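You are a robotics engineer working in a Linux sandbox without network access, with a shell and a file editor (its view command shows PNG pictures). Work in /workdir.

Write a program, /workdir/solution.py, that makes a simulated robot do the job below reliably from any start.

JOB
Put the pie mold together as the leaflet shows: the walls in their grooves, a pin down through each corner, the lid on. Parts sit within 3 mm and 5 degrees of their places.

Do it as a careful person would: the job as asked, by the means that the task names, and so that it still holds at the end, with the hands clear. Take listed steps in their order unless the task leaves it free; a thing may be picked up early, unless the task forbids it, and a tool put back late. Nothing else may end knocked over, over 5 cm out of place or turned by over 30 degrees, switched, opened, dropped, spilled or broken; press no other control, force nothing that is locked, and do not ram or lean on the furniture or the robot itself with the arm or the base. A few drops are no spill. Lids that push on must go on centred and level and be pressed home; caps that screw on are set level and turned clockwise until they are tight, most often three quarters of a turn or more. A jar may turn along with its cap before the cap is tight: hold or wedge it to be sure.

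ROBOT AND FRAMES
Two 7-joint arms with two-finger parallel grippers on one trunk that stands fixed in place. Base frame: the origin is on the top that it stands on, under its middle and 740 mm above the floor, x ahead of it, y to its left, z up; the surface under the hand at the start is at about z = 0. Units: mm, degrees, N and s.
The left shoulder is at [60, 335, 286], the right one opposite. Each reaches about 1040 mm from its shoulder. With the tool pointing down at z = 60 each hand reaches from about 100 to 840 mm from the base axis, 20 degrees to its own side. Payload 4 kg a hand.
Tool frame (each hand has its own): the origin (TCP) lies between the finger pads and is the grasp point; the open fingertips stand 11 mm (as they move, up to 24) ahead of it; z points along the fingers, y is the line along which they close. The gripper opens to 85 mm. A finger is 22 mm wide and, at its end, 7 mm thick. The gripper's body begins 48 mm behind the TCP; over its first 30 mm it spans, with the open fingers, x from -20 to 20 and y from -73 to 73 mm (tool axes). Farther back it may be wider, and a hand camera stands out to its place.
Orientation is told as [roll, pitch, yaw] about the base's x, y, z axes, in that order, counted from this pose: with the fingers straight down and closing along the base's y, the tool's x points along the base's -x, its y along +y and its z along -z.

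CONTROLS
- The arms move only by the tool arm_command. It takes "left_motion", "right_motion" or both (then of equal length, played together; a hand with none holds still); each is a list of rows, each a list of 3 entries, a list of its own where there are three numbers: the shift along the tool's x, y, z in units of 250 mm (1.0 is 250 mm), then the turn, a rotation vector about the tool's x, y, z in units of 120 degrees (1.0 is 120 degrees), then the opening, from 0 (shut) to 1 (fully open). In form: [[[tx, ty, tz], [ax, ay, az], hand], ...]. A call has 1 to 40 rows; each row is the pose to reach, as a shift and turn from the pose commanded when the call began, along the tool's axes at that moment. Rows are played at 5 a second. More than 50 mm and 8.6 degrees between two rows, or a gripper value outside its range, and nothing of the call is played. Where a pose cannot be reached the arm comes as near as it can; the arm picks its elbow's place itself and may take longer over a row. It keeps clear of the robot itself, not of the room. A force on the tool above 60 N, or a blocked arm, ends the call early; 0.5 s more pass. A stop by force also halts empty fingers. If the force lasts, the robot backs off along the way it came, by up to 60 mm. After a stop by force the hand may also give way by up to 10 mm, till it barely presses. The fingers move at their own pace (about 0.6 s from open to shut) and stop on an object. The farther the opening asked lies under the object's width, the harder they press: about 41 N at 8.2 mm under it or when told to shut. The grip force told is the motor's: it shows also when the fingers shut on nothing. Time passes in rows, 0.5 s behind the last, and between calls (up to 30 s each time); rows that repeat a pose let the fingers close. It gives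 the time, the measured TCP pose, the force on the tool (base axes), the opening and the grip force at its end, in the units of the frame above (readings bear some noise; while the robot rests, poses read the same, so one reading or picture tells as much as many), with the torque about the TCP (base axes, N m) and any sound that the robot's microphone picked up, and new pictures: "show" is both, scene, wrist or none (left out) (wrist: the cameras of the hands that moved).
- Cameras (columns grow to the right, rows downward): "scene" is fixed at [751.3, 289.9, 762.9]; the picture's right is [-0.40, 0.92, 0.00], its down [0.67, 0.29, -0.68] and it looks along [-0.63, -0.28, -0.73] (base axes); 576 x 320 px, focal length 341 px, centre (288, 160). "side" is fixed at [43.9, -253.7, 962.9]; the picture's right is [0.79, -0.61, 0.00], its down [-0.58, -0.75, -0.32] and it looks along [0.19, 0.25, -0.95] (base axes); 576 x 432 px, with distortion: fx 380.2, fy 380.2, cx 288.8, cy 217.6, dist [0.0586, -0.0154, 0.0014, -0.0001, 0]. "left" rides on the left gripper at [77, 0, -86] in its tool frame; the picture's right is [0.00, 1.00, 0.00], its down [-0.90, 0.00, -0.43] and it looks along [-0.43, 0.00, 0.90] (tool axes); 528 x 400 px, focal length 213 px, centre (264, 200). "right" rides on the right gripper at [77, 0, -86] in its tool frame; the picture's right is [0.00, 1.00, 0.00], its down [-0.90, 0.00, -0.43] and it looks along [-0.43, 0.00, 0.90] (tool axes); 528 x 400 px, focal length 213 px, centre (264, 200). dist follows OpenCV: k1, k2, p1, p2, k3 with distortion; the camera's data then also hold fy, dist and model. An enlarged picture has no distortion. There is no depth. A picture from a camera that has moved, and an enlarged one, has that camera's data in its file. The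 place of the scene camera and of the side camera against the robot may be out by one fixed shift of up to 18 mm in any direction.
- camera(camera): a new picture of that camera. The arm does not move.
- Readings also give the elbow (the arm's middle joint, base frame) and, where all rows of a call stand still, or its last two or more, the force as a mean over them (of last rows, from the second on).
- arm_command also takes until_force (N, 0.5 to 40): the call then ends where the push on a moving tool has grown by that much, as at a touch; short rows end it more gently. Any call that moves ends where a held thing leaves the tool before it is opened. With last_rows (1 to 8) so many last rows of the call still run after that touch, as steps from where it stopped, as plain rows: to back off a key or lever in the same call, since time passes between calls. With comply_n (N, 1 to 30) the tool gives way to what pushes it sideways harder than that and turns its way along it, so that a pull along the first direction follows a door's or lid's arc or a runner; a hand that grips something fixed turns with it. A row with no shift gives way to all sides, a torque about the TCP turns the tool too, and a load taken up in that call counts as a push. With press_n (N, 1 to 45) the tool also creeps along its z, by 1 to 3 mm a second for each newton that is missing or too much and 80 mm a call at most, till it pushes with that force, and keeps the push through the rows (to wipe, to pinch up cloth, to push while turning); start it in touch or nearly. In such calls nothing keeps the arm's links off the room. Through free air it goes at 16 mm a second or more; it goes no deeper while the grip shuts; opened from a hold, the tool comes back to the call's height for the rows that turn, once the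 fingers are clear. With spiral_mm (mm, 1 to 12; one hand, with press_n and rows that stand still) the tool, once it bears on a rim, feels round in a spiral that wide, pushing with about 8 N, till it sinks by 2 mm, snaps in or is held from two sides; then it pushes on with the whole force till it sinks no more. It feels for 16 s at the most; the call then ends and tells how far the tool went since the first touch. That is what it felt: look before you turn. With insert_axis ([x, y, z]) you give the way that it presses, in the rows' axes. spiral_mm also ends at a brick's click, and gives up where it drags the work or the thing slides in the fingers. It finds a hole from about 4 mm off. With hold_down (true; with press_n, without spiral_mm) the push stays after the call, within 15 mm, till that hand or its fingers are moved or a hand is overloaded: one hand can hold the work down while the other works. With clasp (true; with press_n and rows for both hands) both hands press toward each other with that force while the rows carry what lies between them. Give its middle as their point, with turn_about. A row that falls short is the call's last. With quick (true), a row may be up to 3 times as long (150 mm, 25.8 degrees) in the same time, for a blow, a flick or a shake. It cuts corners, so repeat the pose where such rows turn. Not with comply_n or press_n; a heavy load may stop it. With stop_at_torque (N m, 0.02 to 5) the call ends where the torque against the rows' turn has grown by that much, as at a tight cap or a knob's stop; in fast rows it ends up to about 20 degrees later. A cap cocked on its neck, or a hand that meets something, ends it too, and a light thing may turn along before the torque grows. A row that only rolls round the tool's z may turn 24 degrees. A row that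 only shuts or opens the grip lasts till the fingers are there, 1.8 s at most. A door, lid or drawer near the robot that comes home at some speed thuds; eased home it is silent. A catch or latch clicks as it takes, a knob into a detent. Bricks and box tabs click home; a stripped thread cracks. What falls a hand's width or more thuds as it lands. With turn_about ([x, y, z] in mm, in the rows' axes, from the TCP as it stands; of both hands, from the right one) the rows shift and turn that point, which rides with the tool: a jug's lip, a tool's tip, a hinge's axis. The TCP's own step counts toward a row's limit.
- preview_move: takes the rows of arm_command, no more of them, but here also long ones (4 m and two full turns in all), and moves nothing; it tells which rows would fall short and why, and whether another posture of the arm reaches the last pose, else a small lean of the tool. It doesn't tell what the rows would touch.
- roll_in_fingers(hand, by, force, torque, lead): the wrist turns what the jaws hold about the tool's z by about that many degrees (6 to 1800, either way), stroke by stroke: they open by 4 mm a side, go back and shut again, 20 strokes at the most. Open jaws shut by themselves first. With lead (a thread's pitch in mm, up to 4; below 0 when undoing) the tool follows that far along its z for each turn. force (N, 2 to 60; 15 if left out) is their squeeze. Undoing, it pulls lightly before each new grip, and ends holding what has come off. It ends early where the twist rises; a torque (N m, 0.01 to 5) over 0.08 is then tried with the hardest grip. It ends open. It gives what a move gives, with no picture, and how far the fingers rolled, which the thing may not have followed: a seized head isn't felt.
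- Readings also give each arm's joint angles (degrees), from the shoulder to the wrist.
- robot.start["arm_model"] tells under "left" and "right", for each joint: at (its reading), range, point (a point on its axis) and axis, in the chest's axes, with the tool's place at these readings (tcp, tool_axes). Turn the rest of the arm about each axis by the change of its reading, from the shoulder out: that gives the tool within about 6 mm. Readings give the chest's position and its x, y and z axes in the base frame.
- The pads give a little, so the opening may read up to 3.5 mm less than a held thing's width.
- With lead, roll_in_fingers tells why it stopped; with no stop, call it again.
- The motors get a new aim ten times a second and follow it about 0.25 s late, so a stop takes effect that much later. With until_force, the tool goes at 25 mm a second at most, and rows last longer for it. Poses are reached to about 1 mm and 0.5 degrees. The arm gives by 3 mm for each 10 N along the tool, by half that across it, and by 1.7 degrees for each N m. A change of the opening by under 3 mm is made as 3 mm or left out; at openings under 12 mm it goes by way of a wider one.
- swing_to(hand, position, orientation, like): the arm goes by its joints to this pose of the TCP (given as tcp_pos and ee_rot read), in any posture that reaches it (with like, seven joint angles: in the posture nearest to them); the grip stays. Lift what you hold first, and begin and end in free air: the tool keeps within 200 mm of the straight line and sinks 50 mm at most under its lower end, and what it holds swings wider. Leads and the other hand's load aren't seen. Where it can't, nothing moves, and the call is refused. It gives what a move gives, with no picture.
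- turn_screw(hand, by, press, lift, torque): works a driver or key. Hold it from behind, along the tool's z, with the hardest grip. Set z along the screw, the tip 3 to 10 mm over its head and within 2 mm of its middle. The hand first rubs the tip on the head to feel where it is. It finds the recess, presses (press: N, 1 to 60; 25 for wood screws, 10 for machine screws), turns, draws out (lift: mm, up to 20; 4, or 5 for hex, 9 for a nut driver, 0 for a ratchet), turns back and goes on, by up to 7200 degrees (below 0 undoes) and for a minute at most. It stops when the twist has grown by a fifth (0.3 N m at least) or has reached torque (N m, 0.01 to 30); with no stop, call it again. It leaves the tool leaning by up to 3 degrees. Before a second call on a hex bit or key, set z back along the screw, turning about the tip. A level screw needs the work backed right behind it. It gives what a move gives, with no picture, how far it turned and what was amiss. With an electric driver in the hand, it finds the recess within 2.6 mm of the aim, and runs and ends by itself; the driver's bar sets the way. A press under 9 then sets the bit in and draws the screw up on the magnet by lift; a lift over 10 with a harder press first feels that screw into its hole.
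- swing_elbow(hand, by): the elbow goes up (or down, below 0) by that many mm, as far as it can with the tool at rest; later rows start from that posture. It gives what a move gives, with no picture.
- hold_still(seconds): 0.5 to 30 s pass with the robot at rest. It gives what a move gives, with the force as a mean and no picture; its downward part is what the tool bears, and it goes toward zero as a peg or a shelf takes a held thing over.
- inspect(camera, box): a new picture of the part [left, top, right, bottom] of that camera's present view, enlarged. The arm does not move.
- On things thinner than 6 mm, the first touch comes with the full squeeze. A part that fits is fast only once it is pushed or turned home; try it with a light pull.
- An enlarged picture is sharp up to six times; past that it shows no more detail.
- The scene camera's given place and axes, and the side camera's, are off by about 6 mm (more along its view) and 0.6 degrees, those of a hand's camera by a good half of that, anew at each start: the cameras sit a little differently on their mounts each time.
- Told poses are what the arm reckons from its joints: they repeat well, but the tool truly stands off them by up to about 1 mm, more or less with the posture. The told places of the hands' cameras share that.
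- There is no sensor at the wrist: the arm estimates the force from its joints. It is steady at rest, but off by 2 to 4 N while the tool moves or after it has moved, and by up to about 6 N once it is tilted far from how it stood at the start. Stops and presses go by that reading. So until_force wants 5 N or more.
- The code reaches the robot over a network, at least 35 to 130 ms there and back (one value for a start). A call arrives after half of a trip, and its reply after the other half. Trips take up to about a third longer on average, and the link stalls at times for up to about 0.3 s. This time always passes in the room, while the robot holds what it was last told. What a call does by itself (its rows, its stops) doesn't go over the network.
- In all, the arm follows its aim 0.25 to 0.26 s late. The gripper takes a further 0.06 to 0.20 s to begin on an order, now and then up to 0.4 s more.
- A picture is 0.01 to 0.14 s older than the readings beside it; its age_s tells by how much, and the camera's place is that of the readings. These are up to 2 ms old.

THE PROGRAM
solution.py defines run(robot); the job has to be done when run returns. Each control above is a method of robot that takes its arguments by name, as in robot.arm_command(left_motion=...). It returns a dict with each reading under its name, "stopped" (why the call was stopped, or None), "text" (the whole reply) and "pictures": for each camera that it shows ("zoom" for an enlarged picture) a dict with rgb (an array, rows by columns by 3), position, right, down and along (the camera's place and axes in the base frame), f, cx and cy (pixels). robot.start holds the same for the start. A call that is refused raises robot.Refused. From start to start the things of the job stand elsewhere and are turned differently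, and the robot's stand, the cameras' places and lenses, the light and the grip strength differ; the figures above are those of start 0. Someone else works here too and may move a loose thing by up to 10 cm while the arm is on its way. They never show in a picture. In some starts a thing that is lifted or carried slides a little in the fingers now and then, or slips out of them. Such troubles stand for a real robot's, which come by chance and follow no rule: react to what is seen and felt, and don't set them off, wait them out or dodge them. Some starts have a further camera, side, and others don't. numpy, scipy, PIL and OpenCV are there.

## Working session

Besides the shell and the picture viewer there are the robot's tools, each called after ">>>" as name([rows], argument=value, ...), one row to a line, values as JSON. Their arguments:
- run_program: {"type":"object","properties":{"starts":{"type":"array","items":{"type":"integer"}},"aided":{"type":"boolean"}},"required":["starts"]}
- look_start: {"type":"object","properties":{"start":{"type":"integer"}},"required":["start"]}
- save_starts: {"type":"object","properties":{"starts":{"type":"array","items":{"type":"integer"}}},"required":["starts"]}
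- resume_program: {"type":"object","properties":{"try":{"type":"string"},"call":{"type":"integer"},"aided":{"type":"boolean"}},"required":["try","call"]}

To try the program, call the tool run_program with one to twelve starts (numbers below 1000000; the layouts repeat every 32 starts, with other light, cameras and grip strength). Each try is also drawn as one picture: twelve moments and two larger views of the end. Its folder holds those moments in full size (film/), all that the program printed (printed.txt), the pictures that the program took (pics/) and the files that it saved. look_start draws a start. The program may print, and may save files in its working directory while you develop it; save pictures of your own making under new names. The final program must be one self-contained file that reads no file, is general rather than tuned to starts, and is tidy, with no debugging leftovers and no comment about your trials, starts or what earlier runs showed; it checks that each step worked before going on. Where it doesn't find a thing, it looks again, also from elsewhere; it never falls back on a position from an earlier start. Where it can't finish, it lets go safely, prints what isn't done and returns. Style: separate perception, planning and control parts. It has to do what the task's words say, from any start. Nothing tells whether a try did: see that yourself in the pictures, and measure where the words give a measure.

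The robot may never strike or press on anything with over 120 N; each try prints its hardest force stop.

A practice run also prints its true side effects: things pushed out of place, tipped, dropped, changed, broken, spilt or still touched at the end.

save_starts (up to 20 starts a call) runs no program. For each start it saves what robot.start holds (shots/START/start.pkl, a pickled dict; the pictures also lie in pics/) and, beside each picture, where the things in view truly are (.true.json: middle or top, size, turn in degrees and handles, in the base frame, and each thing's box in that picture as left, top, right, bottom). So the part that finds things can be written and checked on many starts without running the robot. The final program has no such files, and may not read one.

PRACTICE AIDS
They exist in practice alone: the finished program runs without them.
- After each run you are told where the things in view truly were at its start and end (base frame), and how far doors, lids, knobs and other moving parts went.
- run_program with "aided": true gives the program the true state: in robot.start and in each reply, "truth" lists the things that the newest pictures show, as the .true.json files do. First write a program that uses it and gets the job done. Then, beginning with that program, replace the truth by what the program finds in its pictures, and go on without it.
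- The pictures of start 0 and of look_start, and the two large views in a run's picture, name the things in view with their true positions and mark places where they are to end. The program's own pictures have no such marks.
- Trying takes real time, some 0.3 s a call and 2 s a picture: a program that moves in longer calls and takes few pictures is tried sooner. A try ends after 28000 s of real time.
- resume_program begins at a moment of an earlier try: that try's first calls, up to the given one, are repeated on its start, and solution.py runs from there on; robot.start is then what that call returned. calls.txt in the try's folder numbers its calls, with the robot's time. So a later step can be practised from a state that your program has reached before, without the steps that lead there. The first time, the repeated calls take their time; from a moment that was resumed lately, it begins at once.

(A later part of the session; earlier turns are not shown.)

```bash
cd /workdir && ls && ls runs | tail -5 && wc -l src/*.py && cat dev/L
```

```text
dev
pics
runs
shots
solution.py
src
start0
023_start19
023_start24
023_start28
023_start31
023_start9
    10 src/00_head.py
   209 src/10_geometry.py
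   125 src/20_parts.py
   223 src/30_vision.py
   358 src/40_search.py
   168 src/45_table.py
    64 src/50_arm.py
   270 src/55_plan.py
   262 src/60_control.py
   416 src/70_job.py
    80 src/90_dev.py
  2185 total
#!/bin/bash
# L start [from] [to]  : compact log
d=$(ls -d /workdir/runs/*_start$1 | tail -1)
grep -vE "travel|snap|load held|stopped" $d/log.txt | awk -v a=${2:-0} -v b=${3:-99999} '$1>=a && $1<=b' | sed -E 's/ +/ /g; s/\[ /[/g; s/ \]/]/g; s/^ ?([0-9]+) [0-9]+/\1/' | cut -c1-${W:-170}
```

```bash
cd /workdir && cat src/00_head.py src/10_geometry.py src/20_parts.py
```

```text
"""Puts the pie mold together: long walls, short walls, four corner pins, then the lid."""

import functools
import itertools

import cv2
import numpy as np
from scipy.spatial.transform import Rotation


# ======================================================================================
# Geometry: poses are 4 x 4 matrices, lengths are mm, angles are degrees
# ======================================================================================

X, Y, Z = np.eye(3)
TOOL_DOWN = np.diag([-1.0, 1.0, -1.0])


def unit(v):
    v = np.asarray(v, float)
    return v / np.maximum(np.linalg.norm(v, axis=-1, keepdims=True), 1e-9)


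def turn(axis, angle):
    return Rotation.from_rotvec(unit(axis) * angle, degrees=True).as_matrix()


def pose(position=(0, 0, 0), axes=np.eye(3)):
    matrix = np.eye(4)
    matrix[:3, :3], matrix[:3, 3] = axes, position
    return matrix


def inverse(matrix):
    axes = matrix[:3, :3].T
    return pose(-axes @ matrix[:3, 3], axes)


def apply(matrix, points):
    return np.asarray(points, float) @ matrix[:3, :3].T + matrix[:3, 3]


def shifted(matrix, shift):
    return pose(matrix[:3, 3] + shift, matrix[:3, :3])


def twisted(matrix, twist):
    """The pose after a shift and a turn about its own origin, both along the base's axes."""
    axes = Rotation.from_rotvec(twist[3:], degrees=True).as_matrix()
    return pose(matrix[:3, 3] + twist[:3], axes @ matrix[:3, :3])


def twisted_about(matrix, twist, pivot):
    return twisted(pose(pivot), twist) @ shifted(matrix, -pivot)


def backed_off(tool, distance):
    return tool @ pose(-distance * Z)


def level(matrix):
    """The pose set flat on the table."""
    return pose(matrix[:3, 3] * [1, 1, 0], turn(Z, heading(matrix[:3, 0])))


def twist_between(first, second):
    spin = Rotation.from_matrix(second[:3, :3] @ first[:3, :3].T).as_rotvec(degrees=True)
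    return np.concatenate([second[:3, 3] - first[:3, 3], spin])


def gap(first, second):
    """How far two poses are apart: (mm, degrees)."""
    twist = twist_between(first, second)
    return np.linalg.norm(twist[:3]), np.linalg.norm(twist[3:])


def angle_between(a, b):
    return np.degrees(np.arccos(np.clip(unit(a) @ unit(b), -1, 1)))


def heading(vector):
    return np.degrees(np.arctan2(vector[1], vector[0]))


def cross_matrix(v):
    return np.array([[0, -v[2], v[1]], [v[2], 0, -v[0]], [-v[1], v[0], 0]])


def carry_over(source, target):
    """The matrix that takes a twist about the point source to the same motion about target."""
    matrix = np.eye(6)
    matrix[:3, 3:] = -cross_matrix(target - source) * np.pi / 180
    return matrix


class Shape:
    """A rigid thing made of boxes (x0, x1, y0, y1, z0, z1) and upright rods (x, y, radius, z0, z1).

    circles (x, y, radius, z, facing) and strokes (start, end, facing) are lines drawn on its faces.
    """

    def __init__(self, boxes=(), rods=(), circles=(), strokes=(), bevel=0.5, rod_bevels=None, spacing=3.0):
        boxes = np.array(boxes, float).reshape(-1, 3, 2)
        self.low, self.high = boxes.min(2), boxes.max(2)
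        self.rods = np.array(rods, float).reshape(-1, 5)
        self.spacing = spacing
        rod_bevels = rod_bevels or [(0.0, 0.0)] * len(self.rods)
        edges = []
        for low, high in zip(self.low, self.high):
            edges += self._box_edges(low, high, bevel)
        for (x, y, radius, z0, z1), (lower, upper) in zip(self.rods, rod_bevels):
            edges += [self._circle(x, y, radius, z0, -1, lower), self._circle(x, y, radius, z1, 1, upper)]
        edges += [self._circle(*circle) for circle in circles]
        edges += [self._line(np.array(a, float), np.array(b, float), facing, facing, 0.0) for a, b, facing in strokes]
        edges = np.vstack(edges)
        self.bounds = np.array([edges[:, :3].min(0), edges[:, :3].max(0)])
        self.skeleton = edges[:, :3]
        self.rod_bevels = rod_bevels
        self.edges = edges[self.distance(edges[:, :3] + 0.15 * (edges[:, 6:9] + edges[:, 9:12])) > 0.02]

    def _line(self, start, end, face_a, face_b, bevel):
        count = max(1, round(np.linalg.norm(end - start) / self.spacing))
        points = start + np.outer((np.arange(count) + 0.5) / count, end - start)
        rest = np.concatenate([unit(end - start), face_a, face_b, [bevel]])
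        return np.hstack([points, np.tile(rest, (count, 1))])

    def _box_edges(self, low, high, bevel):
        lines = []
        for along in range(3):
            first, second = (along + 1) % 3, (along + 2) % 3
            for side_a, side_b in itertools.product((-1, 1), repeat=2):
                start = low.copy()
                start[first] = high[first] if side_a > 0 else low[first]
                start[second] = high[second] if side_b > 0 else low[second]
                end = start.copy()
                end[along] = high[along]
                lines.append(self._line(start, end, side_a * np.eye(3)[first], side_b * np.eye(3)[second], bevel))
        return lines

    def _circle(self, x, y, radius, z, facing, bevel=None):
        count = max(12, round(3 * np.pi * radius / self.spacing))
        angles = (np.arange(count) + 0.5) * 2 * np.pi / count
        radial = np.stack([np.cos(angles), np.sin(angles), np.zeros(count)], 1)
        face = np.tile(facing * Z, (count, 1))
        return np.hstack([[x, y, z] + radius * radial, np.cross(Z, radial), face,
                          face if bevel is None else radial, np.full((count, 1), bevel or 0.0)])

    @property
    def centre(self):
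        return self.bounds.mean(0)

    @property
    def radius(self):
        return np.linalg.norm(self.bounds[1] - self.bounds[0]) / 2

    def cloud(self):
        """Points all over the surface."""
        def span(start, end):
            return np.linspace(start, end, 2 + int((end - start) / (1.7 * self.spacing)))

        clouds = []
        for low, high in zip(self.low, self.high):
            grid = np.stack(np.meshgrid(*map(span, low, high)), -1).reshape(-1, 3)
            clouds.append(grid[((grid == low) | (grid == high)).any(1)])
        for x, y, radius, z0, z1 in self.rods:
            clouds += [self._circle(x, y, radius, z, 1)[:, :3] for z in span(z0, z1)]
        return np.vstack(clouds)

    def distance(self, points):
        """How far points of the shape's own frame lie outside it (below 0 inside)."""
        points = points[:, None]
        out = np.maximum(self.low - points, points - self.high)
        to_boxes = np.linalg.norm(np.maximum(out, 0), axis=2) + np.minimum(out.max(2), 0)
        radial = np.linalg.norm(points[..., :2] - self.rods[:, :2], axis=2) - self.rods[:, 2]
        axial = np.maximum(self.rods[:, 3] - points[..., 2], points[..., 2] - self.rods[:, 4])
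        to_rods = np.hypot(np.maximum(radial, 0), np.maximum(axial, 0)) + np.minimum(np.maximum(radial, axial), 0)
        return np.hstack([to_boxes, to_rods]).min(1, initial=1e3)

    def hides(self, points, eye):
        """Which of the points the shape hides from the eye (all in the shape's own frame)."""
        rays = eye - points
        rays = np.where(np.abs(rays) < 1e-6, 1e-6, rays)[:, None]
        points = points[:, None]
        a, b = (self.low - points) / rays, (self.high - points) / rays
        hidden = (np.maximum(np.minimum(a, b).max(2), 0) < np.minimum(np.maximum(a, b).min(2), 1)).any(1)
        offset = points[..., :2] - self.rods[:, :2]
        square = (rays[..., :2] ** 2).sum(2)
        middle = -(offset * rays[..., :2]).sum(2) / square
        half = np.sqrt(np.maximum(middle ** 2 - ((offset ** 2).sum(2) - self.rods[:, 2] ** 2) / square, 0))
        a, b = (self.rods[:, 3] - points[..., 2]) / rays[..., 2], (self.rods[:, 4] - points[..., 2]) / rays[..., 2]
        enter = np.maximum(np.maximum(middle - half, np.minimum(a, b)), 0)
        leave = np.minimum(np.minimum(middle + half, np.maximum(a, b)), 1)
        return hidden | (enter < leave).any(1)

    def outline(self, eye):
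        """The edges that the eye sees: points, their directions, and whether they are contours."""
        corner, along, face_a, face_b, bevel = np.split(self.edges, [3, 6, 9, 12], axis=1)
        sight = unit(eye - corner)
        front_a, front_b = (face_a * sight).sum(1) > 0.03, (face_b * sight).sum(1) > 0.03
        contour = front_a != front_b
        outward = unit(face_a + face_b)
        across = unit(np.cross(along, sight))
        across *= np.sign((across * outward).sum(1))[:, None]
        points = corner - bevel * (face_a + face_b) + bevel * np.where(contour[:, None], across, outward)
        keep = (front_a | front_b) & (np.abs((along * sight).sum(1)) < 0.97)
        found = [(points[keep], along[keep], contour[keep], (corner + 0.1 * outward)[keep])]
        for (x, y, radius, z0, z1), (lower, upper) in zip(self.rods, self.rod_bevels):
            offset = eye[:2] - [x, y]
            if np.linalg.norm(offset) > max(radius + 1, 0.2 * abs(eye[2] - z1)):
                heights = np.arange(z0 + lower + 1, z1 - upper - 0.5, self.spacing / 1.5)
                for side in (-1, 1):
                    angle = np.arctan2(offset[1], offset[0]) + side * np.arccos(radius / np.linalg.norm(offset))
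                    radial = np.array([np.cos(angle), np.sin(angle), 0])
                    line = [x, y, 0] + radius * radial + np.outer(heights, Z)
                    found.append((line, np.tile(Z, (len(line), 1)), np.ones(len(line), bool), line + 0.15 * radial))
        points, along, contour, probes = (np.concatenate(column) for column in zip(*found))
        seen = ~self.hides(probes, eye)
        return points[seen], along[seen], contour[seen]
# ======================================================================================
# The kit: shapes of the parts, and their places on the base
# ======================================================================================

WALL_HEIGHT, WALL_THICKNESS = 66.0, 2.5
GROOVE_FLOOR, BOARD_TOP = 4.0, 8.0
CORNER = np.array([84.25, 44.25])
PIN_LENGTH, PIN_SHAFT, PIN_HEAD_MIDDLE, PIN_HEAD_WIDTH = 68.0, 50.0, 59.0, 13.5
LID_HEIGHT, LID_LIP, KNOB_WIDTH = 32.0, 7.0, 23.7


def wall_shape(plate, foot, knuckle, knuckle_low, chevrons):
    """Origin under the middle of the foot, x along the wall, y out of the mold, z up."""
    knuckle_high = knuckle_low + 19.8
    boxes = [(-foot, foot, -5.2, 5.2, 0, 3.1), (-plate, plate, -1.27, 1.27, 3.1, WALL_HEIGHT - 0.25)]
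    rods, circles, strokes = [], [], []
    for end in (-1, 1):
        boxes.append((end * (knuckle - 25.7), end * (knuckle - 5.5), 3, 6, knuckle_low + 1.9, knuckle_high - 2.2))
        rods.append((end * knuckle, 8, 5.95, knuckle_low, knuckle_high))
        circles.append((end * knuckle, 8, 3.7, knuckle_high, 1))
    for x in 8.0 * np.arange(-chevrons, chevrons + 1):
        strokes += [((x - 3.4, 1.6, 33.8), (x + 4.4, 1.6, z), Y) for z in (11, 57.5)]
    shape = Shape(boxes, rods, circles, strokes, bevel=0.45)
    shape.half_plate, shape.knuckle_top = plate, np.array([knuckle, 8, knuckle_high])
    return shape


def base_shape():
    boxes = [(-87.5, 87.5, -47.5, 47.5, 0, GROOVE_FLOOR), (-70.2, 70.2, -29.8, 29.8, GROOVE_FLOOR, 8)]
    for side in (-1, 1):
        boxes += [(-87.5, 87.5, side * 42.7, side * 47.5, GROOVE_FLOOR, 8),
                  (side * 82.7, side * 87.5, -42.7, 42.7, GROOVE_FLOOR, 8)]
        boxes += [(side * 70.6, side * 82.7, end * 30.6, end * 42.7, GROOVE_FLOOR, 8) for end in (-1, 1)]
    return Shape(boxes, bevel=0.8, spacing=4.0)


LONG_WALL = wall_shape(74.1, 69.7, CORNER[0], 26.0, 6)
SHORT_WALL = wall_shape(37.7, 29.7, CORNER[1], 46.2, 1)
BASE = base_shape()
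LID = Shape([(-78.2, 78.2, -38.2, 38.2, LID_LIP, 9.5), (-74, 74, -34, 34, 0, LID_LIP)],
            [(0, 0, 6.5, 9.5, 17.9), (0, 0, KNOB_WIDTH / 2, 17.9, LID_HEIGHT)], bevel=0.6, rod_bevels=[(0, 0), (3, 3)])
PIN = Shape([], [(0, 0, 1.95, 4.0, 52), (0, 0, 6.6, 52, 66)], [(0, 0, 5.2, PIN_LENGTH, 1), (0, 0, 5.2, PIN_SHAFT, -1)], spacing=1.2)
PIN.bounds[0, 2] = 0
POINT_OUTLINE = np.array([(0, 0, 0.3), (1.3, 1.45, 6.7), (0.6, 1.9, 6.9), (0, 2, 7.3), (0, 2, 14)])
PIN_POINT = Shape(strokes=[(a * [1, side, 1], b * [1, side, 1], X) for side in (-1, 1) for a, b in zip(POINT_OUTLINE, POINT_OUTLINE[1:])], spacing=0.8)
KNUCKLE_MOUTH, SOCKET_MOUTH = (Shape(circles=[(0, 0, rim, 0, 1), (0, 0, 3.7, 0, 1), (0, 0, 2.6, -1.5, 1)], spacing=1.0) for rim in (5.95, 11))
WALLS = (LONG_WALL, SHORT_WALL)
NAMES = {LONG_WALL: "long wall", SHORT_WALL: "short wall", PIN: "corner pin", LID: "lid"}

SOCKET_DEPTH = 26.0
SOCKET = Shape([], [(0, 0, 11, 0, SOCKET_DEPTH)], spacing=2.5)
LEAFLET = Shape([(-210, 210, -1.5, 1.5, 0, 297)], spacing=8.0)
EASEL = Shape([(-210, 210, 60, 195, 0, 100), (-210, 210, 110, 195, 100, 190)], spacing=12.0)
BACKDROP = Shape([(-420, 420, 235, 260, 0, 800)], spacing=20.0)


class Place:
    """Where a part belongs, in the frame of the mold's base; it may sit there turned by any of turns."""

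    def __init__(self, shape, position, yaw=0.0, turns=(0,)):
        self.shape, self.pose, self.turns = shape, pose(position, turn(Z, yaw)), turns

    @property
    def footing(self):
        """The places that have to be filled before this one."""
        earlier = [place for place in PLACES[:PLACES.index(self)] if place.shape is not self.shape]
        return [place for place in earlier if self.shape is not PIN or place.pose[:2, 3] @ self.pose[:2, 3] > 0]


PLACES = [
    *(Place(LONG_WALL, (0, side * 36.25, GROOVE_FLOOR), 90 - 90 * side) for side in (1, -1)),
    *(Place(SHORT_WALL, (side * 76.25, 0, GROOVE_FLOOR), -90 * side) for side in (1, -1)),
    *(Place(PIN, (*(CORNER * sides), GROOVE_FLOOR + SHORT_WALL.knuckle_top[2] - PIN_SHAFT), turns=range(0, 360, 30))
      for sides in itertools.product((1, -1), repeat=2)),
    Place(LID, (0, 0, GROOVE_FLOOR + WALL_HEIGHT - LID_LIP), turns=(0, 180)),
]
MOLD_ROOM = Shape([(-92, 92, -52, 52, 0, 200)], spacing=8.0)


def assembly(places):
    """The base with parts in these places, as one shape."""
    boxes, rods = [], []
    for shape, where in [(BASE, np.eye(4)), *((place.shape, place.pose) for place in places)]:
        boxes += list(np.dstack([apply(where, shape.low), apply(where, shape.high)]))
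        rods += [(*apply(where, (x, y, 0))[:2], radius, z0 + where[2, 3], z1 + where[2, 3]) for x, y, radius, z0, z1 in shape.rods]
    return Shape(boxes, rods, bevel=0.6, spacing=4.0)


# ======================================================================================
# The robot's own shapes
# ======================================================================================

FULL_OPENING, WRIST_BACK = 85.0, 309.5
ARM_FOOT = Shape([], [(0, 0, 57, 0, 200), (0, 0, 66, 200, 340)], spacing=15.0)
TRUNK = Shape([(-40, 70, -30, 30, 0, 130)], [(0, 0, 52, 0, 130), (-10, 0, 32, 130, 900)], spacing=15.0)


def open_fingers():
    """The lines that the hand's camera sees on the open fingers, in the tool frame."""
    lines = [((10.4, 44.6, -24), (10.4, 44.6, 7)), ((10.4, 49.75, -24), (10.4, 49.75, 7)), ((-12.2, 43.3, -15), (-12.2, 43.3, 4)),
             ((-5.6, 43.3, 12.5), (4.4, 43.3, 12.5)), *3 * [((10.4, 45.2, z), (10.4, 49.2, z)) for z in (-25.85, 8.55)]]
    return Shape(strokes=[(*(np.array(line) * [1, side, 1]), X) for line in lines for side in (1, -1)], spacing=1.0)


OPEN_FINGERS = open_fingers()


def fingertip(opening):
    """How far ahead of the TCP the fingers end; they swing forward as they shut."""
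    return -32.7 + np.sqrt(57.15 ** 2 - (opening / 2 - 5) ** 2)


@functools.lru_cache(maxsize=None)
def hand_shape(opening):
    """Fingers, linkage, palm, cameras and wrist in the tool frame."""
    inner, tip = opening / 2, fingertip(opening)
    boxes = [(-20, 20, -42, 42, -95, -48), (-54, -26, -18, 18, -122, -78),
             (38, 101, -22, 22, -128, -97), (88, 101, -22, 22, -97, -80), (36, 86, -44, 44, -181, -122)]
    for side in (-1, 1):
        boxes += [(-11, 11, side * inner, side * (inner + 7), tip - 37.5, tip),
                  (-9, 9, side * (inner + 7), side * (inner + 13.5), tip - 37.5, tip - 6),
                  (-19.5, 19.5, side * 0.85 * inner, side * (inner + 31), tip - 52, tip - 37.5),
                  (-19.5, 19.5, side * max(inner - 25, 0), side * (0.55 * inner + 50), tip - 70, tip - 52),
                  (-14, 14, side * 20, side * (0.25 * inner + 63), -92, tip - 70)]
    return Shape(boxes, [(0, 0, 39, -260, -95), (0, 0, 50, -WRIST_BACK - 45, -260)], spacing=7.0)
```

```bash
cd /workdir && cat src/50_arm.py src/55_plan.py
```

```text
# ======================================================================================
# Planning: the arms' kinematics
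# ======================================================================================

class Chain:
    """One arm's joints."""

    def __init__(self, model, chest):
        self.at, self.limits = np.array(model["at"]), np.array(model["range"])
        self.points = apply(chest, model["point"])
        self.axes = unit(np.array(model["axis"]) @ chest[:3, :3].T)
        self.tool = chest @ pose(model["tcp"], Rotation.from_matrix(np.array(model["tool_axes"]).T).as_matrix())
        self.root = self.points[0] * [1, 1, 0]

    def forward(self, joints):
        """For rows of joint angles: the tool's place and axes, and each joint's point and axis."""
        axes, shift = np.tile(np.eye(3), (len(joints), 1, 1)), np.zeros((len(joints), 3))
        points, directions = [], []
        for point, axis, angle in zip(self.points, self.axes, np.radians(joints - self.at).T):
            points.append(axes @ point + shift)
            directions.append(axes @ axis)
            cross = cross_matrix(axis)
            axes = axes @ (np.eye(3) + np.sin(angle)[:, None, None] * cross + (1 - np.cos(angle))[:, None, None] * (cross @ cross))
            shift = points[-1] - axes @ point
        return axes @ self.tool[:3, 3] + shift, axes @ self.tool[:3, :3], np.stack(points, 1), np.stack(directions, 1)

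    def solve(self, targets, joints, rounds=25):
        """Joint angles that reach each target from a first guess each, and whether they do."""
        targets, joints = np.asarray(targets), np.array(joints, float)
        for _ in range(rounds):
            place, axes, points, directions = self.forward(joints)
            spin = Rotation.from_matrix(targets[:, :3, :3] @ axes.transpose(0, 2, 1)).as_rotvec()
            error = np.hstack([(targets[:, :3, 3] - place) / 300, spin])
            jacobian = np.concatenate([np.cross(directions, place[:, None] - points) / 300, directions], 2)
            square = jacobian.transpose(0, 2, 1) @ jacobian + 0.002 * np.eye(6)
            step = np.degrees(jacobian @ np.linalg.solve(square, error[..., None]))[..., 0]
            joints += step / np.maximum(1, np.abs(step).max(1, keepdims=True) / 30)
        return joints, np.abs(error).max(1) < 0.003

    def strain(self, joints):
        """How awkward postures are; infinite outside the joints' ranges."""
        margin = np.minimum(joints - self.limits[:, 0], self.limits[:, 1] - joints)
        cost = (np.maximum(0, 1 - margin / [30, 20, 30, 12, 30, 15, 50]) ** 2).sum(-1) * 3
        cost += (joints[..., 0] / 150) ** 2 + (joints[..., 2] / 90) ** 2 + (joints[..., 4] / 120) ** 2
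        cost += np.maximum(0, 1 - np.abs(joints[..., 5]) / 25) + np.maximum(0, 1 - joints[..., 3] / 40)
        return np.where(margin.min(-1) > 2, cost, np.inf)

    def postures(self, targets, swivels=(0,)):
        """For each target the easiest posture, with the elbow swung out by one of swivels, and its strain."""
        targets = np.asarray(targets)
        wrists = targets[:, :3, 3] - WRIST_BACK * targets[:, :3, 2] - self.root
        bearing = np.degrees(np.arctan2(wrists[:, 1], wrists[:, 0])) * self.axes[0, 2]
        seeds = np.array([[[b - 0.8 * swivel, 25, swivel, 90, 0, 65, 0] for swivel in swivels] for b in bearing]).reshape(-1, 7)
        targets = np.repeat(targets, len(swivels), 0)
        axes = self.forward(seeds)[1]
        roll = np.einsum("ni,nij->nj", targets[:, :3, 0], axes)
        seeds[:, 6] = np.degrees(np.arctan2(roll[:, 1], roll[:, 0])) * np.sign(self.axes[6] @ self.tool[:3, 2])
        joints, reached = self.solve(targets, seeds)
        joints = (joints + 180) % 360 - 180
        strain = np.where(reached, self.strain(joints), np.inf).reshape(-1, len(swivels))
        return joints.reshape(-1, len(swivels), 7)[np.arange(len(strain)), strain.argmin(1)], strain.min(1)

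    def poses(self, joints):
        return [pose(place, axes) for place, axes in zip(*self.forward(np.atleast_2d(joints))[:2])]
# ======================================================================================
# Planning: grasps, viewpoints and routes
# ======================================================================================

CRUISE = 108.0


def tool_down(position=(0, 0, 0), yaw=0.0, pitch=0.0):
    return pose(position, turn(Z, yaw) @ turn(Y, pitch) @ TOOL_DOWN)


def straight(start, goal, step=45.0, spin_step=8.0):
    """Poses from start (left out) to goal, close enough together for rows."""
    twist = twist_between(start, goal)
    count = int(max(1, np.ceil(np.linalg.norm(twist[:3]) / step), np.ceil(np.linalg.norm(twist[3:]) / spin_step)))
    return [twisted(start, twist * (i + 1) / count) for i in range(count)]


class Room:
    """The things that a hand and its load have to keep clear of, and the tool poses at which a grasp has failed."""

    def __init__(self, bodies, failed=()):
        self.points, self.failed = np.vstack([body.cloud for body in bodies]), failed

    def clearance(self, tools, opening, load=None):
        """The least clearance over the tool's poses; load is a body in the tool's frame."""
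        riders = [Body(hand_shape(round(opening)), np.eye(4))] + ([load] if load else [])
        return min(Body(rider.shape, tool @ rider.pose).clearance(self.points) for tool in tools for rider in riders)


def lowest(tool, opening, load=None):
    """The height of the lowest point of a hand and its load."""
    riders = [Body(hand_shape(round(opening)), np.eye(4))] + ([load] if load else [])
    return min(apply(tool @ rider.pose, rider.shape.skeleton)[:, 2].min() for rider in riders)


def crowding(clearance):
    """What it costs to come this near to something."""
    return np.inf if clearance < 1.5 else 40 / clearance ** 1.3


class Grasp:
    """Where the tool stands in a part's frame, how wide the part is there, and how far the fingers open."""

    def __init__(self, pads, approach, closing, depth, width, opening, cost=0.0, lean=0.0, flat=False):
        """pads is the point between the pads, depth how far the fingertips reach past it.

        With lean the hand comes in that much askew, and the part leans over to it as the fingers shut.
        A flat grasp serves only to pass a lying wall to the other hand.
        """
        axes = np.stack([np.cross(closing, approach), closing, approach], 1)
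        self.tool, self.pads = pose(pads + (depth - fingertip(width)) * approach, axes), pose((fingertip(width) - depth) * Z)
        self.entry = self.tool @ self.pads @ pose(axes=turn(X, lean)) @ inverse(self.pads)
        self.width, self.opening, self.cost, self.flat = width, opening, cost, flat
        self.release = min(width + 16, FULL_OPENING)

    def clamped(self, load):
        """A load's pose in the tool's frame once the pads have centred it and, unless it is round, lined it up."""
        planned = inverse(self.tool)
        twist = twist_between(self.pads, load.pose @ self.tool @ self.pads) * [1, 0, 1, 0, 1, load.shape is LID]
        return twisted_about(planned, twist, self.pads[:3, 3])


def top_grasps(offsets, pitches=(0,), leans=(0,)):
    """Grasps of a wall by its upper edge."""
    return [Grasp(np.array([offset, 0, WALL_HEIGHT - 14]), turn(Y, pitch) @ -Z, side * Y, 15, WALL_THICKNESS, opening,
                  abs(offset) / 25 + abs(pitch) / 20 + abs(lean) / 5 + (34 - opening) / 30, lean)
            for offset, pitch, lean, side, opening in itertools.product(offsets, pitches, leans, (1, -1), (34, 22))]


def flat_grasps(wall):
    """Grasps of a lying wall by two opposite edges that leave its upper edge free for the other hand."""
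    down = -np.sign(wall.pose[2, 1]) * Y
    if wall.shape is SHORT_WALL:
        holds = [(height * Z, X, 2 * SHORT_WALL.half_plate, FULL_OPENING, abs(height - 26) / 20) for height in (26, 18)]
    else:
        holds = [(np.array([offset, 0, WALL_HEIGHT / 2]), Z, WALL_HEIGHT, 79, abs(offset) / 25) for offset in (-42, -30, 30, 42)]
    return [Grasp(pads, turn(closing, pitch) @ down, side * closing, depth, width, opening, cost + abs(pitch) / 6 + 7 - depth, flat=True)
            for pads, closing, width, opening, cost in holds for side in (1, -1) for pitch in (0, -12, 12, -22, 22) for depth in (7, 3.5)]


def pin_grasps(pin):
    """Grasps of a pin by its head. The hand leans only to its camera's side, so that the point stays in view."""
    def grasp(closing, pitch, depth, opening, cost):
        return Grasp(PIN_HEAD_MIDDLE * Z, turn(closing, -pitch) @ -Z, closing, depth, PIN_HEAD_WIDTH, opening, cost)

    if pin.lean < 30:
        return [grasp(turn(Z, yaw) @ Y, pitch, 7.5 - pitch / 6, 38, pitch / 8) for yaw in range(0, 360, 30) for pitch in (0, 14)]
    across = unit(np.cross(pin.pose[2, :3], Z))
    return [grasp(across, pitch, 1.0, opening, abs(pitch - 45) / 20 + (34 - opening) / 20) for pitch in (35, 45, 55, 65) for opening in (34, 22)]


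def grasps(part):
    """The ways to take a part as it stands or lies."""
    if part.shape in WALLS and part.lean > 45:
        return flat_grasps(part)
    if part.shape is LONG_WALL:
        return top_grasps((0, -25, 25), (0, -20, 20)) + top_grasps((0, -25, 25), leans=(-12, 12))
    if part.shape is SHORT_WALL:
        return top_grasps((0,), (0, -11, 11, -20, 20)) + top_grasps((0,), (0, -11, 11), (-12, 12, -21, 21))
    if part.shape is LID:
        return [Grasp((LID_HEIGHT - 8) * Z, -Z, turn(Z, yaw) @ Y, 10, KNOB_WIDTH, 50, 0.3 * (yaw % 90 != 0)) for yaw in range(0, 360, 45)]
    return pin_grasps(part)


def reaching_costs(arm, tools):
    """The strain of taking each pose and one above it, and the postures for the poses."""
    joints, strain = arm.chain.postures([*tools, *(shifted(tool, 90 * Z) for tool in tools)])
    return strain.reshape(2, -1).max(0), joints[:len(tools)]


def picking_cost(tool, grasp, room):
    way = [backed_off(tool, distance) for distance in (0, 20, 45, 90)]
    failures = sum((np.array(gap(tool, failed)) < (8, 6)).all() for failed in room.failed)
    return grasp.cost + 4 * failures + crowding(min(room.clearance(way, grasp.opening), room.clearance(way[:1], grasp.width) + 1))


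def placing_cost(tool, grasp, room):
    return crowding(room.clearance([tool, shifted(tool, 25 * Z), shifted(tool, 90 * Z)], grasp.release))


def cheapest(options, dear_cost):
    """The least of options (cost, ...) once dear_cost, which is never below 0, is added; None if all are barred."""
    best, least = None, np.inf
    for cost, *option in sorted(options, key=lambda option: option[0]):
        if cost >= least:
            break
        total = cost + dear_cost(*option)
        if total < least:
            best, least = option, total
    return None if best is None else (least, *best)


def plan_transfer(part, goals, arms, room):
    """(cost, arm, grasp) for taking the part to one of the goals, or None."""
    ways, options = grasps(part), []
    picks = [picking_cost(part.pose @ grasp.entry, grasp, room) for grasp in ways]
    pairs = [(i, goal) for i in range(len(ways)) if np.isfinite(picks[i]) for goal in goals]
    for arm in arms if pairs else ():
        at_pick, pick_joints = reaching_costs(arm, [part.pose @ grasp.entry for grasp in ways])
        at_goal, goal_joints = reaching_costs(arm, [goal @ ways[i].tool for i, goal in pairs])
        for (i, goal), strain, joints in zip(pairs, at_goal, goal_joints):
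            effort = np.abs(joints - pick_joints[i]).max() / 200 + 0.7 * arm.parked
            options.append((picks[i] + at_pick[i] + strain + effort, arm, ways[i], goal))
    best = cheapest(options, lambda arm, grasp, goal: placing_cost(goal @ grasp.tool, grasp, room))
    return best and best[:3]


def plan_delivery(arm, goals, room):
    """The index of the goal that the arm best brings its load to, or None."""
    tools = [goal @ inverse(arm.load.pose) for goal in goals]
    strains, joints = reaching_costs(arm, tools)
    options = [(strain + np.abs(posture - arm.joints).max() / 200, index) for index, (strain, posture) in enumerate(zip(strains, joints))]
    best = cheapest(options, lambda index: placing_cost(tools[index], arm.grasp, room))


def plan_meeting(shape, giver, hold, taker, goals, room):
    """(cost, the wall's pose, the taker's grasp) for passing on a wall that is held flat, or None."""
    offset = 0 if shape is SHORT_WALL else hold.tool[0, 3] - 52 * np.sign(hold.tool[0, 3])
    meetings, options = [], []
    for x, bearing in itertools.product((270, 340), (-25, 0, 25)):
        away = turn(Z, bearing) @ (-giver.side * Y)
        up, facing = unit(away + Z), unit(away - Z) * np.sign(hold.tool[1, 2])
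        meetings.append(pose((x, 0, 190), np.stack([np.cross(facing, up), facing, up], 1)))
    giving = reaching_costs(giver, [meeting @ hold.tool for meeting in meetings])[0]
    giving_hand = Room([Body(hand_shape(round(FULL_OPENING)), hold.tool)])
    for take in top_grasps([offset]):
        onward = min(reaching_costs(taker, [goal @ take.tool for goal in goals])[0].min(), 5.0)
        cost = take.cost + crowding(giving_hand.clearance([take.tool], take.opening)) + onward
        taking = reaching_costs(taker, [backed_off(meeting @ take.tool, 40) for meeting in meetings])[0]
        options += [(cost + strain, meeting, take) for strain, meeting in zip(giving + taking, meetings)]

    def crowded(meeting, take):
        return crowding(room.clearance([backed_off(meeting @ grasp.tool, back) for grasp in (hold, take) for back in (0, 90)], 60) - 10)

    return cheapest(options, crowded)


def plan_pick(part, goals, arms, room):
    """(cost, arm, grasp) for the start of a part's way to one of the goals, or None."""
    if not grasps(part)[0].flat:
        direct = plan_transfer(part, goals, arms, room) if goals else None
        lift = plan_transfer(part, [shifted(part.pose, 60 * Z)], arms, room)
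        return min(filter(None, [direct, lift and (lift[0] + 15, *lift[1:])]), key=lambda plan: plan[0], default=None)
    options = []
    for (giver, taker), hold in itertools.product(itertools.permutations(arms), grasps(part)):
        tool = part.pose @ hold.tool
        options.append((reaching_costs(giver, [tool])[0][0] + picking_cost(tool, hold, room) + 0.3 * giver.parked, giver, hold, taker))
    best = cheapest(options, lambda giver, hold, taker: (plan_meeting(part.shape, giver, hold, taker, goals or [part.pose], room) or [np.inf])[0])
    return best and best[:3]


def plan_rest(arm, arms, table):
    """A pose for the load on a bare spot of the table, from where it can go on to its place; or None."""
    shape, room = arm.load.shape, Room(table.obstacles())
    stance = resting(shape, turn(X, -90 * np.sign(arm.grasp.tool[1, 2]) * arm.grasp.flat), 0)
    mold = Body(MOLD_ROOM, table.base.pose)
    spots = [Body(shape, pose((x, y, 0), turn(Z, yaw)) @ stance)
             for x in range(130, 560, 20) for y in range(-330, 450, 20) for yaw in range(0, 180, 45)]
    spots = [spot for spot in spots if np.isfinite(table.roughness(spot)) and mold.clearance(spot.cloud, 50) > 30]
    spots += [Body(shape, twisted_about(spot.pose, np.array([0, 0, 0, 0, 0, 180]), spot.centre)) for spot in spots]
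    tools = [spot.pose @ inverse(arm.load.pose) for spot in spots]
    strains = reaching_costs(arm, tools)[0] if spots else []
    options = [(strain + np.linalg.norm(spot.centre - mold.centre) / 100 + 40 * table.roughness(spot) ** 0.5, spot, tool)
               for strain, spot, tool in zip(strains, spots, tools)]

    def onward(spot, tool):
        cost = crowding(spot.clearance(room.points) - 10) + placing_cost(tool, arm.grasp, room)
        if np.isfinite(cost) and not arm.grasp.flat:
            cost += min((plan_transfer(spot, table.goals(shape), arms, room) or [30])[0], 30) / 2
        return cost

    best = cheapest(options, onward)
    return best and best[1].pose


def plan_viewpoint(arm, eyes, points, room):
    """A tool pose that has the camera at one of the eyes (the earlier the better), seeing the points; or None."""
    turns = [tool_down(yaw=yaw, pitch=pitch) for yaw in range(0, 360, 30) for pitch in (-15, 0, 15)]
    tools = [shifted(tool, eye - (tool @ arm.camera)[:3, 3]) for eye in eyes for tool in turns]
    joints, strains = arm.chain.postures(tools)
    options = []
    for index, (tool, posture, strain) in enumerate(zip(tools, joints, strains)):
        pixels = arm.pixels(tool, points)[0] / arm.frame
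        seen = ((pixels > 0.02) & (pixels < [0.98, 0.57])).all(1).mean()
        effort = 0 if arm.parked else np.abs(posture - arm.joints).max() / 100
        options.append((strain + effort + 8 * (1 - seen) + 0.6 * (index // len(turns)), tool))
    best = cheapest(options, lambda tool: crowding(room.clearance([tool], FULL_OPENING) - 15))


def lean_and_yaw(tool):
    """A tool's orientation as the shortest lean from straight down (a rotation vector) and a yaw."""
    lean = unit(np.cross(-Z, tool[:3, 2])) * angle_between(-Z, tool[:3, 2])
    upright = Rotation.from_rotvec(-lean, degrees=True).as_matrix() @ tool[:3, :3] @ TOOL_DOWN
    return lean, heading(upright[:, 0])


def cruise(start, goal, stops, extra_turn, floor, opening, load):
    """A path over the stops (x, y) with everything above floor: up, across while turning, and down."""
    (lean_a, yaw_a), (lean_b, yaw_b) = lean_and_yaw(start), lean_and_yaw(goal)
    spin = (yaw_b - yaw_a + 180) % 360 - 180
    spin -= extra_turn * 360 * np.sign(spin)
    corners = np.array([start[:2, 3], *stops, goal[:2, 3]])
    covered = np.concatenate([[0], np.cumsum(np.linalg.norm(np.diff(corners, axis=0), axis=1) + 1e-6)])
    count = int(max(covered[-1] / 40, abs(start[2, 3] - goal[2, 3]) / 40, (abs(spin) + np.linalg.norm(lean_b - lean_a)) / 7.5)) + 1
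    path = [start]
    for share in np.linspace(0, 1, count + 1):
        axes = Rotation.from_rotvec(lean_a + share * (lean_b - lean_a), degrees=True).as_matrix() @ turn(Z, yaw_a + share * spin) @ TOOL_DOWN
        place = [np.interp(share * covered[-1], covered, column) for column in corners.T]
        tool = pose([*place, start[2, 3] + share * (goal[2, 3] - start[2, 3])], axes)
        tool = shifted(tool, max(0, floor - lowest(tool, opening, load)) * Z)
        path += straight(path[-1], tool) if sum(gap(path[-1], tool)) > 0.5 else []
    return path[1:] + straight(path[-1], goal)


def plan_routes(arm, goal, room):
    """Paths from where the arm is to the goal that are clear and keep its joints easy, the best first."""
    middle = (arm.aim[:2, 3] + goal[:2, 3]) / 2
    detours = [[], [middle + 90 * unit(middle - arm.chain.root[:2])], [(290, 0)], [(360, 120 * arm.side)]]
    for limit, floor, stops, extra_turn in itertools.product((5, 15), (CRUISE, 190, 290), detours, (0, 1)):
        path = cruise(arm.aim, goal, stops, extra_turn, floor, arm.opening, arm.load)
        joints, strains = arm.chain.postures([arm.aim, *path])
        smooth = np.abs(np.diff(np.vstack([arm.joints, joints])[:, 6])).max() < 100
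        if smooth and strains[1:].max() < max(limit, strains[0], strains[-1]) + 0.5 and np.isfinite(strains[1:]).all():
            high = [tool for tool in path if lowest(tool, arm.opening, arm.load) > CRUISE - 1]
            needed = min(15, *(room.clearance([tool], arm.opening, arm.load) - 1 for tool in high[:1] + high[-1:])) if high else 0
            if not high or room.clearance(high, arm.opening, arm.load) >= needed:
                yield path
```

```bash
cd /workdir && cat src/60_control.py
```

```text
# ======================================================================================
# Control: moving one arm and its camera
# ======================================================================================

PARKED_JOINTS = np.array([0.0, 0, 0, 38, 0, 108, 0])


class Setback(Exception):
    """A step did not work out; the job looks again and tries anew."""


class Arm:
    """One arm: what it was last told, what it last read, and what it holds."""

    def __init__(self, robot, name):
        self.robot, self.name, self.reading = robot, name, robot.start
        chest = pose(robot.start["chest position"], Rotation.from_matrix(np.array(robot.start["chest axes"]).T).as_matrix())
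        self.chain = Chain(robot.start["arm_model"][name], chest)
        self.side = np.sign(self.chain.root[1])
        self.aim, self.grip, self.parked = self.pose, FULL_OPENING, False
        self.load, self.grasp = None, None
        picture = robot.start["pictures"][name]
        self.focal, self.middle = picture["f"], np.array([picture["cx"], picture["cy"]])
        self.frame = np.array(picture["rgb"].shape[1::-1])
        self.camera = inverse(self.pose) @ View.told_pose(picture)

    @property
    def pose(self):
        axes = Rotation.from_euler("xyz", self.reading[self.name + "_ee_rot"], degrees=True).as_matrix()
        return pose(self.reading[self.name + "_tcp_pos"], axes @ TOOL_DOWN)

    @property
    def opening(self):
        return max(self.reading[self.name + "_opening"], 0.0)

    @property
    def force(self):
        return np.array(self.reading[self.name + "_wrist_force"])

    @property
    def joints(self):
        return np.array(self.reading[self.name + "_joint angles"])

    @property
    def hand(self):
        return Body(hand_shape(round(self.opening)), self.pose)

    @property
    def carried(self):
        """The load where it now is."""
        return Body(self.load.shape, self.pose @ self.load.pose)

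    def rows(self, path):
        """Rows for a path; the turn stays continuous past half a turn."""
        rows, last = [], np.zeros(3)
        for place in path:
            local = inverse(self.aim) @ place
            spin = Rotation.from_matrix(local[:3, :3]).as_rotvec(degrees=True)
            last = min(spin, spin - 360 * unit(spin), key=lambda option: np.linalg.norm(option - last))
            rows.append([(local[:3, 3] / 250).tolist(), (last / 120).tolist(), float(self.grip / FULL_OPENING)])
        return rows

    def can_follow(self, path):
        picked = path[::-1][::int(np.ceil(len(path) / 40))][::-1]
        try:
            reply = self.robot.preview_move(**{self.name + "_motion": self.rows(picked)})
        except self.robot.Refused as refusal:
            log("   preview refused", refusal)  # DEV
            return False
        if "fall short" in reply["text"]: log("   preview", reply["text"][:200], self.joints.round(), path[-1][:3, 3].round())  # DEV
        return "fall short" not in reply["text"]

    def follow(self, path, touching=False, **options):
        """Plays a path. Gives why it stopped early, or None."""
        while path:
            count = next((i for i, place in enumerate(path[:40]) if gap(self.aim, place)[1] > 100), min(40, len(path)))
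            piece, path = path[:max(count, 1)], path[max(count, 1):]
            self.reading = self.robot.arm_command(**{self.name + "_motion": self.rows(piece)}, show="none", **options)
            stopped = self.reading["stopped"] or ("out of reach" if "out of reach" in self.reading["text"] else None)
            if stopped:
                log("   stopped", self.name, stopped, self.pose[:3, 3], self.force)  # DEV
                self.aim = self.pose
                return stopped
            miss = twist_between(piece[-1], self.pose)
            self.aim = twisted(piece[-1], miss * (0 if touching else 1.0 if np.linalg.norm(miss[:3]) > 4 else 0.25))
        return None

    def move(self, goal, step=45.0):
        """Goes straight to the goal, through free air."""
        stopped = self.follow(straight(self.aim, goal, step))
        if stopped:
            raise Setback(f"the {self.name} arm was stopped: {stopped}")

    def feel(self, goal, step=2.0, force=10.0):
        """Creeps toward the goal. Tells whether something holds the tool back; a second, slower touch confirms it."""
        way, touched = unit(goal[:3, 3] - self.pose[:3, 3]), False
        while not touched and self.follow(straight(self.aim, goal, step), touching=True, until_force=force):
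            touched = self.follow(straight(self.aim, goal, 1.0)[:10], touching=True, until_force=force)
        log("   feel", bool(touched), twist_between(goal, self.pose)[:3].round(1), self.force)  # DEV
        self.check_load()
        return bool(touched) or (goal - self.pose)[:3, 3] @ way > 1.5

    def wiggle(self, middle, radius):
        """Circles outward and back in round a pose, level with the table."""
        radii = radius * np.interp(np.arange(28), (0, 10, 20, 27), (0.2, 1, 1, 0))
        self.follow([shifted(middle, size * turn(Z, 45 * i)[:, 0]) for i, size in enumerate(radii)], touching=True)
        log("   wiggle", twist_between(middle, self.pose)[:3].round(1), self.force)  # DEV

    def ease_down(self, goal):
        """Lowers the load to the goal, shaking it past edges that it catches on. Gives how far above it it stays."""
        def above():
            return self.pose[2, 3] - goal[2, 3]

        for radius in (0, 1.3, 2.2):
            if radius:
                self.wiggle(shifted(goal, max(above() - 2, 0) * Z), radius)
            self.feel(shifted(goal, -3.5 * Z), 1.0, 8.0)
            if above() < 1:
                break
        return above()

    def peck(self, goal):
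        """Lowers a pin gently to the goal; where it lands on a rim, it lifts off and tries beside. Tells whether it got there."""
        for attempt, shift in enumerate([np.zeros(3), *(1.5 * turn(Z, yaw) @ unit(goal[:3, 1] * [1, 1, 0]) for yaw in (90, 270, 0, 180))]):
            if attempt:
                self.move(shifted(self.aim, 4 * Z))
                self.settle(shifted(goal, shift + (self.aim - goal)[2, 3] * Z))
            self.follow(straight(self.aim, shifted(goal, shift), 0.8), touching=True, until_force=6)
            log("   peck", attempt, twist_between(goal, self.pose)[:3].round(1), self.force)  # DEV
            self.check_load()
            if (self.pose - goal)[2, 3] < 2.5:
                return True
        return False

    def check_load(self):
        if self.load and self.opening < max(self.grasp.width - 4, 0.8):
            shape, self.load = self.load.shape, None
            raise Setback(f"a {NAMES[shape]} slipped out of the fingers")

    def settle(self, goal, tolerance=(0.3, 0.15)):
        """Goes to the goal and takes out what the arm is still off by."""
        self.move(goal, 15.0)
        for _ in range(3):
            if (np.array(gap(self.pose, goal)) < tolerance).all():
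                break
            self.aim = self.pose
            self.move(goal)

    def set_grip(self, opening):
        self.grip = float(np.clip(opening, 0, FULL_OPENING))
        self.follow([self.aim] * 5, touching=True)

    def swing(self, goal, like):
        """Goes by the joints; tells whether the arm got there."""
        angles = Rotation.from_matrix(goal[:3, :3] @ TOOL_DOWN).as_euler("xyz", degrees=True)
        try:
            self.reading = self.robot.swing_to(hand=self.name, position=goal[:3, 3].tolist(),
                                               orientation=angles.tolist(), like=like.tolist())
        except self.robot.Refused as refusal:
            log("   swing refused", self.name, refusal, self.joints.round(), like.round())  # DEV
            return False
        arrived = gap(self.pose, goal)[0] < 4 and not self.reading["stopped"]
        if not arrived: log("   swing failed", self.name, self.reading["text"][:200])  # DEV
        self.aim = goal if arrived else self.pose
        return arrived

    def rise(self, height):
        """Lifts the hand and its load straight up until all is above the height."""
        lift = height - lowest(self.aim, self.opening, self.load)
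        if lift > 1:
            self.follow(straight(self.aim, shifted(self.aim, lift * Z)))

    def withdraw(self):
        """Takes the hand, with what it still holds, up and out of whatever it is among."""
        if self.load and self.opening < max(self.grasp.width - 4, 0.8):
            self.load = None
        if not self.parked:
            self.aim = self.pose
            if not self.load and self.pose[2, 3] < 250:
                self.follow(straight(self.aim, backed_off(self.aim, 40), 10.0))
            if self.load and lowest(self.aim, self.opening, self.load) < 75:
                self.feel(shifted(self.aim, 60 * Z), 5.0, 20.0)
            self.rise(CRUISE + 30)

    def change_posture(self, goal, room):
        """Swings, high over the table, into the posture that suits the goal."""
        (posture,), _ = self.chain.postures([goal])
        if not self.parked:
            self.rise(300)
        for x, y in ((310, 200 * self.side), (330, 60 * self.side), (380, 300 * self.side)):
            tools = [tool_down((x, y, 400 if self.load else 340), yaw) for yaw in range(0, 360, 15)]
            joints, strains = self.chain.postures(tools)
            best = np.argmin(strains + np.abs(joints[:, 6] - posture[6]) / 30)
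            if room.clearance([tools[best]], self.opening, self.load) > 20 and self.swing(tools[best], joints[best]):
                self.parked = False
                return
        raise Setback(f"the {self.name} arm finds no way to its work")

    def travel(self, goal, room):
        """Goes to a goal in free air, round whatever is in the way."""
        for fresh_posture in (self.parked, True):
            if fresh_posture:
                self.change_posture(goal, room)
            for path in itertools.islice(plan_routes(self, goal, room), 4):
                if self.can_follow(path):
                    stopped = self.follow(path)
                    log("  travel", self.name, len(path), goal[:3, 3].round(), self.joints.round(), stopped or "")  # DEV
                    if stopped:
                        raise Setback(f"the {self.name} arm was stopped: {stopped}")
                    return
        raise Setback(f"the {self.name} arm finds no route")

    def park(self, room):
        """Folds the arm up, out of the other's way."""
        if not self.parked:
            self.rise(300)
            joints = PARKED_JOINTS + [0, 0, 0, 0, 0, 0, np.clip(self.joints[6], -90, 90)]
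            goal = self.chain.poses(joints)[0]
            if not self.swing(goal, joints):
                self.change_posture(tool_down((330, 200 * self.side, 340), 150 * self.side), room)
                if not self.swing(goal, joints):
                    raise Setback(f"the {self.name} arm cannot be folded up")
            self.parked = True

    def pixels(self, tool, points):
        """Where the points show in the camera's whole picture with the tool at a pose, and their depths."""
        local = apply(inverse(tool @ self.camera), points)
        depth = np.maximum(local[:, 2:], 30)
        return self.middle + self.focal * local[:, :2] / depth, depth

    def frame_round(self, points, margin):
        """The part of the picture that holds the points with margin (mm) round them."""
        pixels, depth = self.pixels(self.pose, points)
        pad = margin * self.focal / depth
        low, high = np.clip((pixels - pad).min(0), 0, self.frame), np.clip((pixels + pad).max(0), 0, self.frame)
        size = self.frame * np.clip(((high - low) / self.frame).max(), 1 / 5.5, 1)
        corner = np.clip((low + high - size) / 2, 0, self.frame - size)
        return [*corner, *(corner + size)]

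    def pictures(self, boxes):
        """Views of parts of the camera's picture, once the arm rests."""
        self.reading = self.robot.hold_still(seconds=0.5)
        self.check_load()
        shot = Shot(self.pose @ self.camera, [self.hand])
        return [View(self.robot.inspect(camera=self.name, box=[int(round(edge)) for edge in box])["pictures"]["zoom"], shot)
                for box in boxes]

    def look_at(self, *point_sets, margin=12.0):
        return self.pictures([self.frame_round(points, margin) for points in point_sets])

    def calibrate(self):
        """Finds how the camera sits on the hand."""
        if self.opening < FULL_OPENING - 1:
            self.set_grip(FULL_OPENING)
        lines = apply(self.pose, OPEN_FINGERS.skeleton)
        views = self.look_at(*(lines[side * OPEN_FINGERS.skeleton[:, 1] > 0] for side in (1, -1)))
        views[0].shot.hand.clear()
        self.camera = self.camera @ camera_error(views, self.pose)

    def look_round(self):
        """Views of all that the fingers leave free, and of the whole picture."""
        return self.pictures([np.tile(self.frame, 2) * box for box in ((0, 0, 0.59, 0.59), (0.41, 0, 1, 0.59), (0, 0, 1, 1))])
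```

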